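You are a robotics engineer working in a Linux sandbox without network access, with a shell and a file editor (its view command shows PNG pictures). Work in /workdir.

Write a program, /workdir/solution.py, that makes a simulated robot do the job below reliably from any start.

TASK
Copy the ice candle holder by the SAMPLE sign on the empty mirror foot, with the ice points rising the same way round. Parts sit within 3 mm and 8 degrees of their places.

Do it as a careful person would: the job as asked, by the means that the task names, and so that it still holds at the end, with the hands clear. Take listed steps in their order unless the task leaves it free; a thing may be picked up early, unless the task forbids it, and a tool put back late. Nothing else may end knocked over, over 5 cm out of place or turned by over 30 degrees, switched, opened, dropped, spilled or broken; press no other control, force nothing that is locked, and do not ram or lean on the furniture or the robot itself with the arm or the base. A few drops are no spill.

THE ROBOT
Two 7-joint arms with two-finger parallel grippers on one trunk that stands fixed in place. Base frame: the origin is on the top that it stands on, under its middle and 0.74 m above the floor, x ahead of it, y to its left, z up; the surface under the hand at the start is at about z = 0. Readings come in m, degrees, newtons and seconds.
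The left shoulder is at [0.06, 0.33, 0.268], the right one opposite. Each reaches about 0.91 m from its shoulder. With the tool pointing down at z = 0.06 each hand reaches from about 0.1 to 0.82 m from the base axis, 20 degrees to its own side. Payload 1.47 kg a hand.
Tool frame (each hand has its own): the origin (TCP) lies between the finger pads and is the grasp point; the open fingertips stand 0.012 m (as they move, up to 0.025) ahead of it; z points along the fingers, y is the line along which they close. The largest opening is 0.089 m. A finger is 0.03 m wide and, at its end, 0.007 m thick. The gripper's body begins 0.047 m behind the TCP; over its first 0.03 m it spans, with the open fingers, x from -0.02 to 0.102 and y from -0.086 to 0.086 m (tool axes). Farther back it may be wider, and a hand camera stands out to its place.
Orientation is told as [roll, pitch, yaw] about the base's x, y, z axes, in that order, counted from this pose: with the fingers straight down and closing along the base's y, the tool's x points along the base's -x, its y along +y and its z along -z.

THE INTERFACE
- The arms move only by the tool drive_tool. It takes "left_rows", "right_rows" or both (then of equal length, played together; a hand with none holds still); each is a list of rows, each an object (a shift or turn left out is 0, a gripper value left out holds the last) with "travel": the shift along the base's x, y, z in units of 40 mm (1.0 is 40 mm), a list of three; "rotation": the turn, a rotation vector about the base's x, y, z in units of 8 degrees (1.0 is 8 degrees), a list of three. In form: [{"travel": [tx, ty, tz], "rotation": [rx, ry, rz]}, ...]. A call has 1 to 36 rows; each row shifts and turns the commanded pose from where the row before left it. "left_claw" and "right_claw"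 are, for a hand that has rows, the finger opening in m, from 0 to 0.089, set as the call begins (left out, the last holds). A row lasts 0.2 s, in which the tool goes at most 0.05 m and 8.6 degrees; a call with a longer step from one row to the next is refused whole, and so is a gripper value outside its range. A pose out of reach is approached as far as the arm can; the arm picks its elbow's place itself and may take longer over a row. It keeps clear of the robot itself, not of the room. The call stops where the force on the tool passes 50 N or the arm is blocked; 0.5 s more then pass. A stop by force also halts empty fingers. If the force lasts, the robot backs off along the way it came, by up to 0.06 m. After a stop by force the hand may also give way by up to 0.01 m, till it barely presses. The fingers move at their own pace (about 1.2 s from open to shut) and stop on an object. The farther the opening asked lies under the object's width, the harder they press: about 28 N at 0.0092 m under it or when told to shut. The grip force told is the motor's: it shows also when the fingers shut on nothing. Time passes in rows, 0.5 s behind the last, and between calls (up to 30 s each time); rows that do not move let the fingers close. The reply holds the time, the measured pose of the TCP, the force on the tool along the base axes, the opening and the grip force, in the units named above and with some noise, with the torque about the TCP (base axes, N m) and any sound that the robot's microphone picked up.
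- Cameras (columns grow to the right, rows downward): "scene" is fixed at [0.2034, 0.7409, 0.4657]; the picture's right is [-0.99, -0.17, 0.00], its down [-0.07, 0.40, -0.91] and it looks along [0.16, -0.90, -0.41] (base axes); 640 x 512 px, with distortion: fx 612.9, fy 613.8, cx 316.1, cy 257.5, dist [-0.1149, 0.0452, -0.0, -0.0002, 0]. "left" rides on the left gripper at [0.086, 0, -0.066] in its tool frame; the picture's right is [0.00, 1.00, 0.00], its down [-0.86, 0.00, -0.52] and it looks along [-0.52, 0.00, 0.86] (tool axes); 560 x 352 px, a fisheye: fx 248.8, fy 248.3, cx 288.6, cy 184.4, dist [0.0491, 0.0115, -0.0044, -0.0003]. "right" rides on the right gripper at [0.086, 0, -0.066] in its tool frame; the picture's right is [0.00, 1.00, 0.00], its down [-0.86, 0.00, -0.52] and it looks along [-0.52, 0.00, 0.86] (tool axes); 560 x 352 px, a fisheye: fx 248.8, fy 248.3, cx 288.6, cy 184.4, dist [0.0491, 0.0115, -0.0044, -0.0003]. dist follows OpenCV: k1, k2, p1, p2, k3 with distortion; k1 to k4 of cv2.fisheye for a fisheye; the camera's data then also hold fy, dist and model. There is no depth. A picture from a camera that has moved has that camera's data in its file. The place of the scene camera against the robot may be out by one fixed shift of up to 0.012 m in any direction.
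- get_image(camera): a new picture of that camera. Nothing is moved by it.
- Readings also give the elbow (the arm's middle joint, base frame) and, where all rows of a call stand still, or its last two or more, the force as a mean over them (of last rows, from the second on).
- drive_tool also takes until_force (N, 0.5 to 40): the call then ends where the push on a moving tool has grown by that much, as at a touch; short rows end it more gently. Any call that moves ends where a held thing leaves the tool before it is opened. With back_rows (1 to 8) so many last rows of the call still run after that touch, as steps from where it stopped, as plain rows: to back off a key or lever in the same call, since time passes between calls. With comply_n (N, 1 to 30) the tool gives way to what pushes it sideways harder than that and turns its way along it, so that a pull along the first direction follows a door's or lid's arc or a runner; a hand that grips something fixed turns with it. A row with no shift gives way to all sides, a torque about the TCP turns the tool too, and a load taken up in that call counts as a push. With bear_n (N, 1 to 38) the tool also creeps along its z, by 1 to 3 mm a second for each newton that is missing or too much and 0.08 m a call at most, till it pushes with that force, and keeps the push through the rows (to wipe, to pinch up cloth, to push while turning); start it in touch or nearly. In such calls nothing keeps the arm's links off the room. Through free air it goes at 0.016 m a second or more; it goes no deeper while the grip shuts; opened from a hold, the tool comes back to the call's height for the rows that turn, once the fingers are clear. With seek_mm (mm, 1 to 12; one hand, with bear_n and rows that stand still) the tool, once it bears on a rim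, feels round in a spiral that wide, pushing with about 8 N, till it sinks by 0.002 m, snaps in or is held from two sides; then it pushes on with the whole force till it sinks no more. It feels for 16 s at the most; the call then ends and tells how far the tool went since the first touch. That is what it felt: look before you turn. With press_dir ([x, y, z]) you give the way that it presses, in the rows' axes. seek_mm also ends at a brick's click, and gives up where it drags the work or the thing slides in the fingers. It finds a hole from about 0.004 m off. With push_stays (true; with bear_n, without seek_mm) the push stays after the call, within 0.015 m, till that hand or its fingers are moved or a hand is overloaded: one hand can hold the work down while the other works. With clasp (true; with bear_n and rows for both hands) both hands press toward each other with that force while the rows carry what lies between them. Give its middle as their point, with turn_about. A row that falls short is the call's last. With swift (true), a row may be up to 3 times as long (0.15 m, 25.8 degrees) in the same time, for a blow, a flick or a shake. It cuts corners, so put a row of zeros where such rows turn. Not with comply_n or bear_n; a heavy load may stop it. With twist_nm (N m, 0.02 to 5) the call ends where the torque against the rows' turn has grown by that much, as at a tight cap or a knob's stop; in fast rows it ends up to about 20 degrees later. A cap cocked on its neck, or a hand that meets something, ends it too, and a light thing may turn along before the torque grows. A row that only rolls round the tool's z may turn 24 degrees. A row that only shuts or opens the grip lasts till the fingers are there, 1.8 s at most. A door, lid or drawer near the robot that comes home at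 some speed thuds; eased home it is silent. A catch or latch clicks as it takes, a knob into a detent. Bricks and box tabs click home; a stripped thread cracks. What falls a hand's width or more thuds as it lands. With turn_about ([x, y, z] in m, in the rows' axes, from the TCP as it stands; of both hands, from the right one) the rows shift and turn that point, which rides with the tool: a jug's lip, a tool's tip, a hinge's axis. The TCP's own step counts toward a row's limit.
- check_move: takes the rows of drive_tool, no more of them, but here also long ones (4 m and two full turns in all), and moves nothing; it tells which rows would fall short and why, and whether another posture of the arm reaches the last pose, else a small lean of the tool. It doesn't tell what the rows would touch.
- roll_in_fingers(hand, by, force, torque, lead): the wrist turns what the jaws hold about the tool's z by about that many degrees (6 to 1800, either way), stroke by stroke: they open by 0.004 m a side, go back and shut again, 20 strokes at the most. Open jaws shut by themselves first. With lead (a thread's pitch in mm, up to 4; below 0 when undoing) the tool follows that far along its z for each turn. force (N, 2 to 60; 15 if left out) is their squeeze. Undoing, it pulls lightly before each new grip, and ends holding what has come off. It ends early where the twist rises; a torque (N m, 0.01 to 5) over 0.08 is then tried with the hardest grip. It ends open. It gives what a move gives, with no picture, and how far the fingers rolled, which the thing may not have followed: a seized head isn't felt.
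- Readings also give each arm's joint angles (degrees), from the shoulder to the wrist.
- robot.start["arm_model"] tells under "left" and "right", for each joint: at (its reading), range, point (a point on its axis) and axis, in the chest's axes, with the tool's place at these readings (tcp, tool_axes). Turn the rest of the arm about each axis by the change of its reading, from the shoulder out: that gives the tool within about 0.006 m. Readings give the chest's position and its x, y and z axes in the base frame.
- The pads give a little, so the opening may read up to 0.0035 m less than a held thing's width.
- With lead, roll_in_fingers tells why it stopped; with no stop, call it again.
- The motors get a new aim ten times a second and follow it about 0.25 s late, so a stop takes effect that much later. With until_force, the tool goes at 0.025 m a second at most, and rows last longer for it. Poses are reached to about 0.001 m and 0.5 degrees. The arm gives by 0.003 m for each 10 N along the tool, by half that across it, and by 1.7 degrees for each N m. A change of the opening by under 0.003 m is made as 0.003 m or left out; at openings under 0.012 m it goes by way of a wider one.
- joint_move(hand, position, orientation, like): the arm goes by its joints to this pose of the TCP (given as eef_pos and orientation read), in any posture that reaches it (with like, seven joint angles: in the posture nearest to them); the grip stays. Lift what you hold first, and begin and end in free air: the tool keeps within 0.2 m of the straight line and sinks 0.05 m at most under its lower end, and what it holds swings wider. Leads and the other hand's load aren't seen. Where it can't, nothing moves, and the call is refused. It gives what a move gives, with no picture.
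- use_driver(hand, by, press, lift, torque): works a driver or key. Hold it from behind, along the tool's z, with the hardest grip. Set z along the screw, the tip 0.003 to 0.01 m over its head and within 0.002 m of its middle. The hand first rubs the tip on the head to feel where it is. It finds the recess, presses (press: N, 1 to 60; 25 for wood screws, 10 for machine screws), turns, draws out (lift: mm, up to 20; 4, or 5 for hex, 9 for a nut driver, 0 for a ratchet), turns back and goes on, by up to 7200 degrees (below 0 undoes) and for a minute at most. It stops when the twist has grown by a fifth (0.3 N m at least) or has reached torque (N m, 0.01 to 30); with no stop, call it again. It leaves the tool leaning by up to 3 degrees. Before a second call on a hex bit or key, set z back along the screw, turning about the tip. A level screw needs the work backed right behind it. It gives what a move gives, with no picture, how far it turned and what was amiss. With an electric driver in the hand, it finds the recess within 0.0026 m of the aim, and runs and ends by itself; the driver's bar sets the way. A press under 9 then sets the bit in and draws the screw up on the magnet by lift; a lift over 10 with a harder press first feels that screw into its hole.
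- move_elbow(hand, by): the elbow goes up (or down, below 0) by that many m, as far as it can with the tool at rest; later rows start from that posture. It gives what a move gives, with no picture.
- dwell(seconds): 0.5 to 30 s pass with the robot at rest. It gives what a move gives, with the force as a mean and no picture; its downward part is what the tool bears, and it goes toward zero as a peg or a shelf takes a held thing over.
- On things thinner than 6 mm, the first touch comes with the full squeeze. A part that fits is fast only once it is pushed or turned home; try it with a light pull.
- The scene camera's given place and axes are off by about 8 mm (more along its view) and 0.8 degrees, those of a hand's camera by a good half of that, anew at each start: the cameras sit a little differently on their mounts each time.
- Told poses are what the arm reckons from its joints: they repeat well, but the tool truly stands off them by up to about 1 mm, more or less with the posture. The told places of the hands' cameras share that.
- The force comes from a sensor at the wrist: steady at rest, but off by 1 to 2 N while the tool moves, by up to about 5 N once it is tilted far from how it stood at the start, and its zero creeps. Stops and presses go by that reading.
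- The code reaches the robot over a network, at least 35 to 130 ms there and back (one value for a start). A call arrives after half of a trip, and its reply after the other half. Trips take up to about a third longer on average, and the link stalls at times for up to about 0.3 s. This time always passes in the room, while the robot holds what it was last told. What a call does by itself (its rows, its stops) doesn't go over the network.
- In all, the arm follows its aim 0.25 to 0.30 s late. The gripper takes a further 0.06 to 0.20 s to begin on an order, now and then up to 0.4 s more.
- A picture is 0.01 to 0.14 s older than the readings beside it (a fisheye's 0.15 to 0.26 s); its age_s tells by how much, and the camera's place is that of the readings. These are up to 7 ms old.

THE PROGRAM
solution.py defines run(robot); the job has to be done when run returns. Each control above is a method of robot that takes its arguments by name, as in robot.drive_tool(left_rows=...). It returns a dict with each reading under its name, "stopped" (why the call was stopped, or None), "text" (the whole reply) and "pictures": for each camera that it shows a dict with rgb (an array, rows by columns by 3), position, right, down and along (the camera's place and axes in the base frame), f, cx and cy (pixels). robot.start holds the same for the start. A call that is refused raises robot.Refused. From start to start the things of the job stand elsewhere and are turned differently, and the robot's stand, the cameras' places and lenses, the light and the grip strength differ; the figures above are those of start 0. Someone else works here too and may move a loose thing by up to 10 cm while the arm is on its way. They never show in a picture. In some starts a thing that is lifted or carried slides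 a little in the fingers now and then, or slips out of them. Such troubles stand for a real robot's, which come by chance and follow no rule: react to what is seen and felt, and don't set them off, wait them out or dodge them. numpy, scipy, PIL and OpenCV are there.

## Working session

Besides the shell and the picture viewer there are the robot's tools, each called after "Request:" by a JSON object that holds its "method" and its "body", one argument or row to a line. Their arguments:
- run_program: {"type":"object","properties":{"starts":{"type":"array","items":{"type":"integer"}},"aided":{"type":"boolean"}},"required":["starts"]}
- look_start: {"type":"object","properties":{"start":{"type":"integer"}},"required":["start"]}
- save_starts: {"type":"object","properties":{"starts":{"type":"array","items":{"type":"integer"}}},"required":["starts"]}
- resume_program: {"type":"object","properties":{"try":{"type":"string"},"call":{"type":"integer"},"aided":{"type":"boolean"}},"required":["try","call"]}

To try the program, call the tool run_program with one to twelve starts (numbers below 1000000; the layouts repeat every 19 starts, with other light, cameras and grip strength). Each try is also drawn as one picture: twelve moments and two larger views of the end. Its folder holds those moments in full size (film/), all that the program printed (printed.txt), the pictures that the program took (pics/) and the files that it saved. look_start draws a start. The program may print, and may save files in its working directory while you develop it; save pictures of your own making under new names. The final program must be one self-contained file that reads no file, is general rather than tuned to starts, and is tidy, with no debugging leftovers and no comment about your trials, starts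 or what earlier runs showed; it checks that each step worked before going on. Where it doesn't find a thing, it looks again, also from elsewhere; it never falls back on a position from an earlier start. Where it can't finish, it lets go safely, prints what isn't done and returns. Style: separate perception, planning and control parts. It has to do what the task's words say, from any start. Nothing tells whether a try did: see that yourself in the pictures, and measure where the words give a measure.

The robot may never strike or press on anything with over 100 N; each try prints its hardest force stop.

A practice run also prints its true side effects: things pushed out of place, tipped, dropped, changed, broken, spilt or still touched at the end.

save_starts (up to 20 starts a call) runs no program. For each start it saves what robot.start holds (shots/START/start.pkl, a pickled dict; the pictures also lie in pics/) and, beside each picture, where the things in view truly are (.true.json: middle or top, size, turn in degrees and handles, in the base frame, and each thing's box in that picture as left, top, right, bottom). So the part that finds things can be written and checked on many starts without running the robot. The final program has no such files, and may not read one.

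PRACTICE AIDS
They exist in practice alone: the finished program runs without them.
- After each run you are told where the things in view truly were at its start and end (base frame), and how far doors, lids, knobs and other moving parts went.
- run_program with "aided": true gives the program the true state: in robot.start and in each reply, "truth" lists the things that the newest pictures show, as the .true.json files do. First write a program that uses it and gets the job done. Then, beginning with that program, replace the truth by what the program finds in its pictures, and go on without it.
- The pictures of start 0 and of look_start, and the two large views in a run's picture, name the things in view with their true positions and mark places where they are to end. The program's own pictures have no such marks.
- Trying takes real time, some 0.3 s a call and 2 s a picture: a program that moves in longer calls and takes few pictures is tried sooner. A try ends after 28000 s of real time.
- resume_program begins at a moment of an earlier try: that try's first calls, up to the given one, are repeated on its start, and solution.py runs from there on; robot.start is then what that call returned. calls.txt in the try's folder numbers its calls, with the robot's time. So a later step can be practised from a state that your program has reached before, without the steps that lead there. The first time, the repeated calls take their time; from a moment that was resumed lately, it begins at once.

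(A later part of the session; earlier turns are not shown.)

View /workdir/v/a.png

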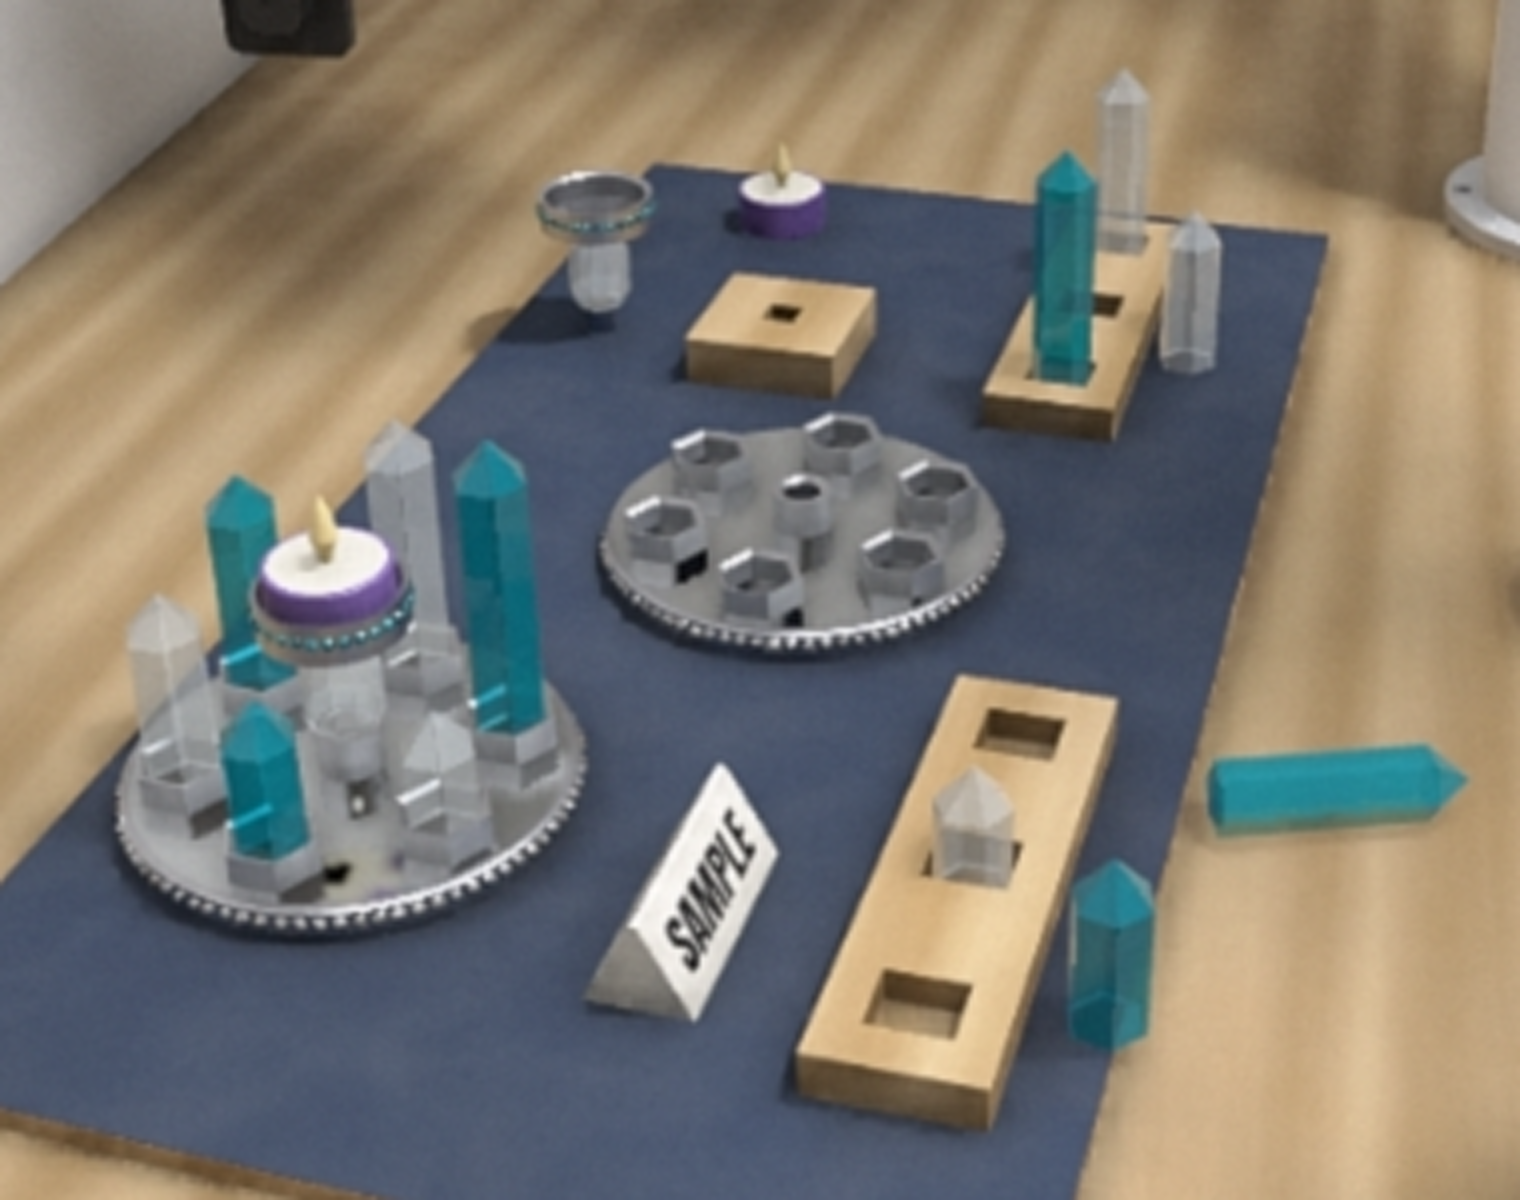

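View /workdir/v/m0.png

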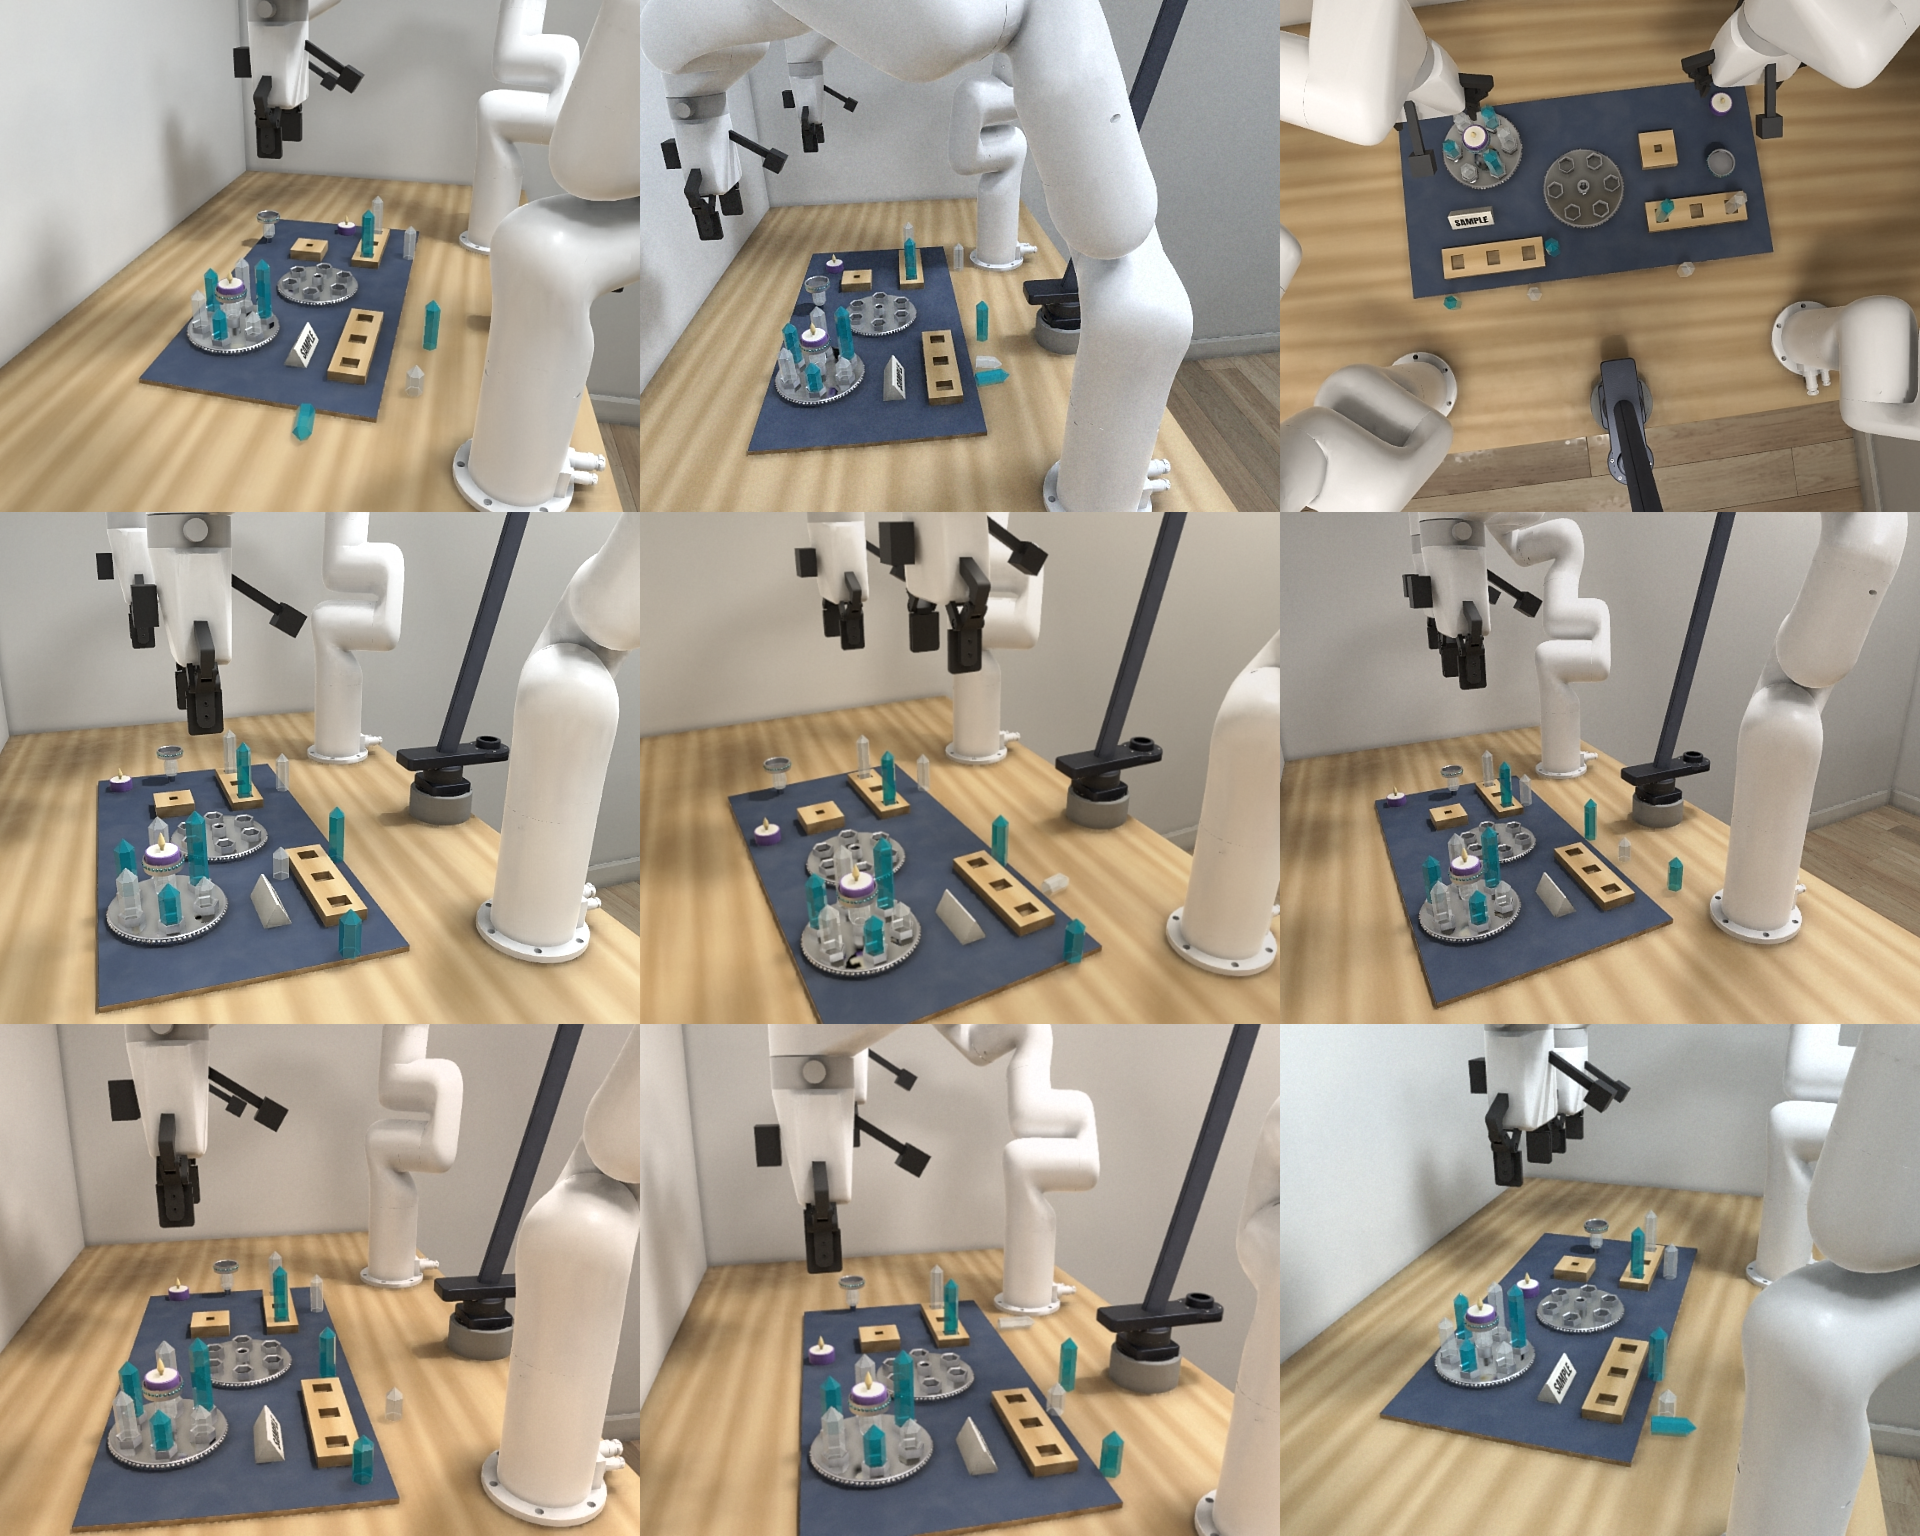

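```bash
cd /workdir; mkdir -p dev; cat > dev/base.py <<'EOF'
import numpy as np, cv2, pickle, time
from scipy.spatial.transform import Rotation as Rot
R0=np.diag([-1.,1.,-1.])
SH={'left':np.array([0.06,0.33]),'right':np.array([0.06,-0.33])}
def rpy(r,p,y): return Rot.from_euler('xyz',[r,p,y],degrees=True).as_matrix()@R0
class Bot:
    def __init__(s,robot):
        s.r=robot; s.last=robot.start; s.views=[]
        s.cmd={h:s.pose(h) for h in SH}
    def pose(s,h): return np.array(s.last[h+'_eef_pos']),rpy(*s.last[h+'_orientation'])
    def rows(s,h,p,R,step=0.045,turn=8.0):
        p0,R0_=s.cmd[h]
        d=np.array(p)-p0; w=Rot.from_matrix(R@R0_.T).as_rotvec(degrees=True)
        n=max(1,int(np.ceil(max(np.linalg.norm(d)/step,np.linalg.norm(w)/turn))))
        return [{'travel':(d/n/0.04).tolist(),'rotation':(w/n/8).tolist()}]*n
    def go(s,h,p,R,step=0.045,claw=None,**kw):
        s.cmd[h]=s.pose(h)
        rows=s.rows(h,p,R,step)
        if claw is not None: kw[h+'_claw']=claw
        for i in range(0,len(rows),36):
            s.last=s.r.drive_tool(**{h+'_rows':rows[i:i+36]},**kw)
            if s.last['stopped']: print('STOP',s.last['stopped']); break
        print(h,'want',np.round(p,4),'got',s.last[h+'_eef_pos'],s.last[h+'_orientation'],s.last[h+'_joint angles'],s.last[h+'_wrist_force'],s.last[h+'_grip_width'],s.last[h+'_grip_force'],s.last['clock'])
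    def look(s,c):
        r=s.r.get_image(camera=c)
        v=dict(r['pictures'][c]); v['cam']=c; v['read']={k:x for k,x in r.items() if k!='pictures'}; v['last']={k:x for k,x in s.last.items() if k!='pictures'}
        s.views.append(v); return v
    def save(s): pickle.dump(s.views,open('views.pkl','wb'))
EOF
cat dev/base.py > solution.py; cat >> solution.py <<'EOF'
def run(robot):
    b=Bot(robot)
    b.go('right',[0.35,-0.4,0.3],rpy(0,0,-40))
    print(b.last['text'], list(b.last['pictures']), list(b.last))
    def cam(h,target,dist,yaw,pitch=0):
        R=rpy(0,pitch,yaw)
        c=np.array(target)-dist*(R@np.array([-0.518,0,0.855]))
        b.go(h,c-R@np.array([0.086,0,-0.066]),R); return b.look(h)
    v=cam('left',[0.352,0.019,0.02],0.27,10); print(v['read'])
    cam('left',[0.352,0.019,0.02],0.27,90)
    cam('left',[0.457,0.175,0.06],0.22,90)
    cam('left',[0.457,0.175,0.06],0.22,180)
    cam('left',[0.352,0.019,0.02],0.27,180)
    cam('left',[0.352,0.019,0.02],0.17,180)
    cam('left',[0.352,0.019,0.02],0.17,180,25)
    cam('left',[0.352,0.019,0.02],0.27,180)
    b.go('left',[0.3,0.3,0.25],rpy(0,0,90)); b.look('scene')
    b.go('left',[0.3,0.3,0.25],rpy(0,0,90),claw=0.03); b.r.dwell(seconds=1.5); b.look('scene'); b.look('left')
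    cam('right',[0.44,-0.19,0.03],0.25,-90)
    cam('right',[0.44,-0.19,0.03],0.25,-179)
    cam('right',[0.468,-0.132,0.04],0.15,-179)
    cam('right',[0.468,-0.132,0.04],0.15,-179,-25)
    cam('right',[0.417,-0.246,0.03],0.16,-179,-25)
    cam('right',[0.417,-0.246,0.03],0.26,-179)
    cam('right',[0.24,-0.16,0.05],0.22,-179)
    cam('right',[0.24,-0.16,0.05],0.22,-90)
    cam('right',[0.24,-0.16,0.05],0.22,0)
    print(robot.check_move(right_rows=[{'travel':[0,0,0],'rotation':[0,0,12]}])['text'])
    print(robot.check_move(right_rows=[{'travel':[0,0,0],'rotation':[0,0,-12]}]))
    b.save()
EOF
```

```text
(no output)
```

Request:
{"method": "run_program", "body": {
  "starts": [0],
  "aided": true
}}

```text
start 0: the program ran to its end; ended at 47 s after 43 calls; force stops 0; side effects: none; picture: runs/002_start0/film.png
truly, at the start (base frame, m): empty mirror foot middle [0.352, 0.019, 0.02], turned -95.0 degrees; stemmed candle cup middle [0.468, -0.132, 0.039], turned -71.0 degrees; purple tea light middle [0.417, -0.246, 0.028], turned 95.0 degrees; clear ice point middle [0.267, 0.192, 0.033], turned -95.0 degrees; teal ice point middle [0.225, 0.235, 0.035], turned -48.0 degrees; clear ice point middle [0.23, -0.143, 0.041], turned 133.0 degrees; teal ice point middle [0.166, 0.127, 0.01], turned 82.0 degrees; clear ice point middle [0.265, -0.219, 0.057], turned -95.0 degrees; teal ice point middle [0.276, -0.1, 0.063], turned -95.0 degrees; finished ice candle holder middle [0.457, 0.175, 0.064], turned -95.0 degrees; sample sign middle [0.345, 0.216, 0.022], turned -95.0 degrees; left ice rack middle [0.267, 0.192, 0.016], turned -95.0 degrees; blue project board middle [0.362, 0.018, 0.004], turned -95.0 degrees; goblet stand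 middle [0.39, -0.12, 0.018], turned -95.0 degrees; right ice rack middle [0.271, -0.159, 0.016], turned -95.0 degrees
truly, at the end (base frame, m): empty mirror foot middle [0.352, 0.019, 0.02], turned -95.0 degrees; stemmed candle cup middle [0.468, -0.132, 0.039], turned -71.0 degrees; purple tea light middle [0.417, -0.246, 0.028], turned 95.0 degrees; clear ice point middle [0.267, 0.192, 0.033], turned -95.0 degrees; teal ice point middle [0.225, 0.235, 0.035], turned -48.0 degrees; clear ice point middle [0.23, -0.143, 0.041], turned 133.0 degrees; teal ice point middle [0.166, 0.127, 0.01], turned 82.0 degrees; clear ice point middle [0.265, -0.219, 0.057], turned -95.0 degrees; teal ice point middle [0.276, -0.1, 0.063], turned -95.0 degrees; right ice rack middle [0.271, -0.159, 0.016], turned -95.0 degrees; goblet stand middle [0.39, -0.12, 0.018], turned -95.0 degrees; sample sign middle [0.345, 0.216, 0.022], turned -95.0 degrees; left ice rack middle [0.267, 0.192, 0.016], turned -95.0 degrees; blue project board middle [0.362, 0.018, 0.004], turned -95.0 degrees; finished ice candle holder middle [0.457, 0.175, 0.064], turned -95.0 degrees

right want [ 0.212  -0.16    0.1721] got [0.2127, -0.1594, 0.1719] [0.3, 0.0, 0.0] [82.7, -57.8, -32.3, 164.0, -28.3, 71.4, -106.3] [0.2, 0.4, -0.3] 0.0889 0.0 47.0
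every row is in reach
{'stopped': None, 'text': 'every row is in reach', 'every row is in reach': '', 'truth': [{'name': 'empty mirror foot', 'centre': [0.352, 0.019, 0.02], 'size': [0.136, 0.136, 0.024], 'yaw': -95.0, 'tilt': 0, 'foot_top_z': [0.008, 0.033]}, {'name': 'stemmed candle cup', 'centre': [0.468, -0.132, 0.039], 'size': [0.045, 0.045, 0.061], 'yaw': -71.0, 'tilt': 0, 'foot_top_z': [0.008, 0.069]}, {'name': 'purple tea light', 'centre': [0.417, -0.246, 0.028], 'size': [0.038, 0.038, 0.039], 'yaw': 95.0, 'tilt': 0, 'foot_top_z': [0.008, 0.047]}, {'name': 'clear ice point', 'centre': [0.267, 0.192, 0.033], 'size': [0.02, 0.023, 0.042], 'yaw': -95.0, 'tilt': 0, 'foot_top_z': [0.012, 0.054]}, {'name': 'teal ice point', 'centre': [0.225, 0.235, 0.035], 'size': [0.02, 0.023, 0.054], 'yaw': -48.0, 'tilt': 0, 'foot_top_z': [0.008, 0.062]}, {'name': 'clear ice point', 'centre': [0.23, -0.143, 0.041], 'size': [0.02, 0.023, 0.066], 'yaw': 133.0, 'tilt': 0, 'foot_top_z': [0.008, 0.074]}, {'name': 'teal ice point', 'centre': [0.166, 0.127, 0.01], 'size': [0.02, 0.023, 0.078], 'yaw': 82.0, 'tilt': 90, 'foot_top_z': [0.0, 0.02]}, {'name': 'clear ice point', 'centre': [0.265, -0.219, 0.057], 'size': [0.02, 0.023, 0.09], 'yaw': -95.0, 'tilt': 0, 'foot_top_z': [0.012, 0.102]}, {'name': 'teal ice point', 'centre': [0.276, -0.1, 0.063], 'size': [0.02, 0.023, 0.102], 'yaw': -95.0, 'tilt': 0, 'foot_top_z': [0.012, 0.114]}, {'name': 'right ice rack', 'centre': [0.271, -0.159, 0.016], 'size': [0.17, 0.05, 0.015], 'yaw': -95.0, 'tilt': 0, 'foot_top_z': [0.008, 0.023]}, {'name': 'goblet stand', 'centre': [0.39, -0.12, 0.018], 'size': [0.06, 0.06, 0.02], 'yaw': -95.0, 'tilt': 0, 'foot_top_z': [0.008, 0.028]}, {'name': 'sample sign', 'centre': [0.345, 0.216, 0.022], 'size': [0.072, 0.032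, 0.028], 'yaw': -95.0, 'tilt': 0, 'foot_top_z': [0.008, 0.036]}, {'name': 'left ice rack', 'centre': [0.267, 0.192, 0.016], 'size': [0.17, 0.05, 0.015], 'yaw': -95.0, 'tilt': 0, 'foot_top_z': [0.008, 0.023]}, {'name': 'blue project board', 'centre': [0.362, 0.018, 0.004], 'size': [0.62, 0.32, 0.008], 'yaw': -95.0, 'tilt': 0, 'foot_top_z': [0.0, 0.008]}, {'name': 'finished ice candle holder', 'centre': [0.457, 0.175, 0.064], 'size': [0.136, 0.136, 0.113], 'yaw': -95.0, 'tilt': 0, 'foot_top_z': [0.008, 0.121]}], 'pictures': {}}
```

```bash
cd /workdir/runs/002_start0; ls . pics film | tr '\n' ' '; cut -c1-420 printed.txt | head -48; head -5 calls.txt
```

```text
.: calls.txt film film.png pics printed.txt solution.py views.pkl  film: 00_0s.png 01_8s.png 02_14s.png 03_14s.png 04_21s.png 05_24s.png 06_28s.png 07_33s.png 08_39s.png 09_39s.png 10_47s.png 11_47s.png  pics: 000_left.json 000_left.png 000_right.json 000_right.png 000_scene.json 000_scene.png 003_left.json 003_left.png 006_left.json 006_left.png 008_left.json 008_left.png 011_left.json 011_left.png 013_left.json 013_left.png 015_left.json 015_left.png 017_left.json 017_left.png 020_left.json 020_left.png 022_scene.json 022_scene.png 025_scene.json 025_scene.png 026_left.json 026_left.png 028_right.json 028_right.png 031_right.json 031_right.png 033_right.json 033_right.png 035_right.json 035_right.png 037_right.json 037_right.png 040_right.json 040_right.png 042_right.json 042_right.png 044_right.json 044_right.png 047_right.json 047_right.png right want [ 0.35 -0.4   0.3 ] got [0.3501, -0.3995, 0.2995] [-0.1, 0.1, -39.9] [37.6, -46.9, -35.3, 135.4, -25.0, 86.2, -126.6] [0.0, 0.0, -0.1] 0.0889 0.1 2.6
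clock: 2.6
left_eef_pos: [0.4348, 0.1589, 0.2681]
left_orientation: [0.1, 0.0, 0.0]
left_wrist_force: [0.0, 0.0, 0.1]
left_wrist_torque: [0.0, 0.0, -0.01]
left_grip_width: 0.0889
left_grip_force: 0.1
left_joint angles: [39.4, -12.7, -13.6, 123.4, -3.2, 69.1, -152.7]
left_elbow: [0.0559, 0.3491, 0.565]
right_eef_pos: [0.3501, -0.3995, 0.2995]
right_orientation: [-0.1, 0.1, -39.9]
right_wrist_force: [0.0, 0.0, -0.1]
right_wrist_torque: [-0.01, 0.0, 0.0]
right_grip_width: 0.0889
right_grip_force: 0.1
right_joint angles: [37.6, -46.9, -35.3, 135.4, -25.0, 86.2, -126.6]
right_elbow: [-0.068, -0.467, 0.499]
right joints allow a turn about the tool's z of: [360.0, -110.0]
chest position: [-0.0001, 0.0, 0.268]
chest axes: [[1.0, 0.0, 0.0], [0.0, 1.0, 0.0], [0.0, 0.0, 1.0]] [] ['stopped', 'text', 'clock', 'left_eef_pos', 'left_orientation', 'left_wrist_force', 'left_wrist_torque', 'left_grip_width', 'left_grip_force', 'left_joint angles', 'left_elbow', 'right_eef_pos', 'right_orientation', 'right_wrist_force', 'right_wrist_torque', 'right_grip_width', 'right_grip_force', 'right_joint angles', 'right_elbow', "right joints al
left want [0.299  0.0096 0.1849] got [0.2994, 0.01, 0.1852] [0.2, -0.1, 10.1] [48.8, -10.3, 4.3, 135.4, 0.8, 55.0, -117.3] [0.1, 0.2, -0.1] 0.0889 0.1 5.0
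{'stopped': None, 'text': 'taken', 'taken': '', 'truth': [{'name': 'empty mirror foot', 'centre': [0.352, 0.019, 0.02], 'size': [0.136, 0.136, 0.024], 'yaw': -95.0, 'tilt': 0, 'foot_top_z': [0.008, 0.033]}, {'name': 'stemmed candle cup', 'centre': [0.468, -0.132, 0.039], 'size': [0.045, 0.045, 0.061], 'yaw': -71.0, 'tilt': 0, 'foot_top_z': [0.008, 0.069]}, {'name': 'purple tea light', 'centre': [0.417, -0.246, 0.028]
left want [ 0.352  -0.0349  0.1849] got [0.3516, -0.0356, 0.1848] [-0.2, 0.0, 89.7] [44.1, 2.3, 7.4, 121.7, -0.6, 55.9, -38.4] [0.0, 0.2, -0.1] 0.0889 0.0 8.4
left want [0.457  0.147  0.1821] got [0.4571, 0.1458, 0.1822] [-0.2, 0.0, 90.1] [30.3, -3.2, -5.3, 128.4, -0.4, 54.5, -64.7] [0.0, -0.2, -0.1] 0.0889 0.0 10.8
left want [0.485  0.175  0.1821] got [0.4852, 0.1748, 0.1833] [0.0, 0.1, 180.0] [25.4, -0.3, -5.3, 125.0, -0.1, 55.3, 20.1] [0.1, 0.0, -0.1] 0.0889 0.0 13.9
left want [0.4059 0.019  0.1849] got [0.4061, 0.0204, 0.1847] [0.0, 0.1, -180.0] [35.5, 1.7, 6.4, 122.4, -0.3, 55.8, 42.1] [0.2, -0.1, 0.0] 0.0889 0.0 16.1
left want [0.3541 0.019  0.0993] got [0.3535, 0.019, 0.0993] [0.1, 0.0, 179.9] [37.7, 3.7, 9.0, 136.0, -0.8, 40.3, 47.2] [-0.2, -0.1, 0.1] 0.0889 0.1 17.3
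left want [0.3203 0.019  0.0928] got [0.3206, 0.019, 0.0923] [0.2, 25.0, -180.0] [40.2, -3.6, 14.6, 150.2, -48.3, 26.2, 97.4] [0.0, 0.0, 0.2] 0.0889 0.1 18.8
left want [0.4059 0.019  0.1849] got [0.406, 0.0177, 0.1845] [-0.2, -0.3, -179.9] [37.8, 2.2, 4.3, 121.7, -0.2, 56.4, 42.2] [0.0, -0.1, -0.2] 0.0889 0.1 21.1
left want [0.3  0.3  0.25] got [0.3, 0.3001, 0.2503] [-0.1, 0.5, 90.1] [40.5, -54.6, -24.6, 151.2, -19.7, 81.0, -61.1] [0.0, -0.1, -0.4] 0.0889 0.0 24.3
left want [0.3  0.3  0.25] got [0.3, 0.2998, 0.2501] [0.1, -0.3, 90.2] [40.6, -54.0, -24.2, 151.1, -19.8, 81.2, -60.8] [-0.1, -0.1, -0.2] 0.0304 0.1 25.7
right want [ 0.44   -0.1465  0.1778] got [0.4394, -0.1451, 0.178] [-0.1, -0.3, -90.0] [46.4, -5.7, -19.9, 131.6, -2.7, 54.1, -61.9] [0.2, 0.4, -0.2] 0.0889 0.0 29.9
right want [ 0.4835 -0.1892  0.1778] got [0.4841, -0.191, 0.1781] [-0.1, 0.3, -179.0] [37.7, -1.4, -19.4, 127.1, -0.5, 53.9, 17.6] [-0.1, 0.3, -0.2] 0.0889 0.1 32.9
right want [ 0.4597 -0.1321  0.1023] got [0.4598, -0.1328, 0.102] [0.4, 0.0, -179.0] [41.1, 6.6, -14.8, 131.9, 2.0, 41.9, 23.9] [0.1, 0.3, -0.3] 0.0889 0.0 35.0
right want [ 0.4868 -0.1317  0.0999] got [0.4857, -0.131, 0.1003] [0.0, -25.2, -179.1] [35.3, 28.3, -16.8, 100.5, 15.7, 77.4, 10.9] [1.1, -1.0, 0.8] 0.0889 0.1 36.4
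right want [ 0.4441 -0.2455  0.0955] got [0.4449, -0.2463, 0.0954] [-0.1, -25.1, -179.2] [30.2, 16.7, -21.4, 118.8, 9.9, 70.9, 2.2] [1.0, -1.0, 0.9] 0.0889 0.0 37.7
right want [ 0.4657 -0.2452  0.1863] got [0.4646, -0.245, 0.1865] [0.2, 0.3, -178.9] [32.8, -8.5, -20.3, 132.9, -3.9, 54.9, 13.9] [0.1, 0.1, -0.4] 0.0889 0.0 39.1
right want [ 0.268  -0.1595  0.1721] got [0.2684, -0.16, 0.1716] [-0.1, 0.0, -179.0] [41.9, -38.3, -2.8, 159.6, -1.9, 58.5, 39.7] [0.2, 0.3, -0.2] 0.0889 0.1 40.9
right want [ 0.24   -0.132   0.1721] got [0.2402, -0.1321, 0.1721] [0.0, -0.1, -89.7] [65.2, -40.0, -16.9, 159.4, -12.5, 60.1, -31.8] [0.0, 0.1, -0.2] 0.0889 0.0 43.9
right want [ 0.212  -0.16    0.1721] got [0.2127, -0.1594, 0.1719] [0.3, 0.0, 0.0] [82.7, -57.8, -32.3, 164.0, -28.3, 71.4, -106.3] [0.2, 0.4, -0.3] 0.0889 0.0 47.0
every row is in reach
{'stopped': None, 'text': 'every row is in reach', 'every row is in reach': '', 'truth': [{'name': 'empty mirror foot', 'centre': [0.352, 0.019, 0.02], 'size': [0.136, 0.136, 0.024], 'yaw': -95.0, 'tilt': 0, 'foot_top_z': [0.008, 0.033]}, {'name': 'stemmed candle cup', 'centre': [0.468, -0.132, 0.039], 'size': [0.045, 0.045, 0.061], 'yaw': -71.0, 'tilt': 0, 'foot_top_z': [0.008, 0.069]}, {'name': 'purple tea light', 
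1 2.6 s drive_tool
2 5.0 s drive_tool
3 5.0 s get_image
4 8.4 s drive_tool
5 8.4 s get_image
```

```bash
cd /workdir; cat > dev/mont.py <<'EOF'
import cv2,sys,numpy as np
def mont(ims,out,cols=2,scale=1.0):
    ims=[cv2.imread(i) if isinstance(i,str) else i for i in ims]
    ims=[cv2.resize(i,None,fx=scale,fy=scale,interpolation=cv2.INTER_CUBIC if scale>=1 else cv2.INTER_AREA) for i in ims]
    H=max(i.shape[0] for i in ims);W=max(i.shape[1] for i in ims)
    rows=(len(ims)+cols-1)//cols
    o=np.zeros((rows*H,cols*W,3),np.uint8)
    for k,i in enumerate(ims): o[k//cols*H:k//cols*H+i.shape[0],k%cols*W:k%cols*W+i.shape[1]]=i
    cv2.imwrite(out,o)
if __name__=='__main__': mont(sys.argv[4:],sys.argv[1],int(sys.argv[2]),float(sys.argv[3]))
EOF
cd runs/002_start0/pics; python3 /workdir/dev/mont.py /workdir/v/a.png 2 1.7 003_left.png 011_left.png 015_left.png 017_left.png;  python3 /workdir/dev/mont.py /workdir/v/b.png 2 1.7 035_right.png 037_right.png 042_right.png 044_right.png; python3 /workdir/dev/mont.py /workdir/v/c.png 3 1 022_scene.png 025_scene.png 026_left.png
```

```text
(no output)
```

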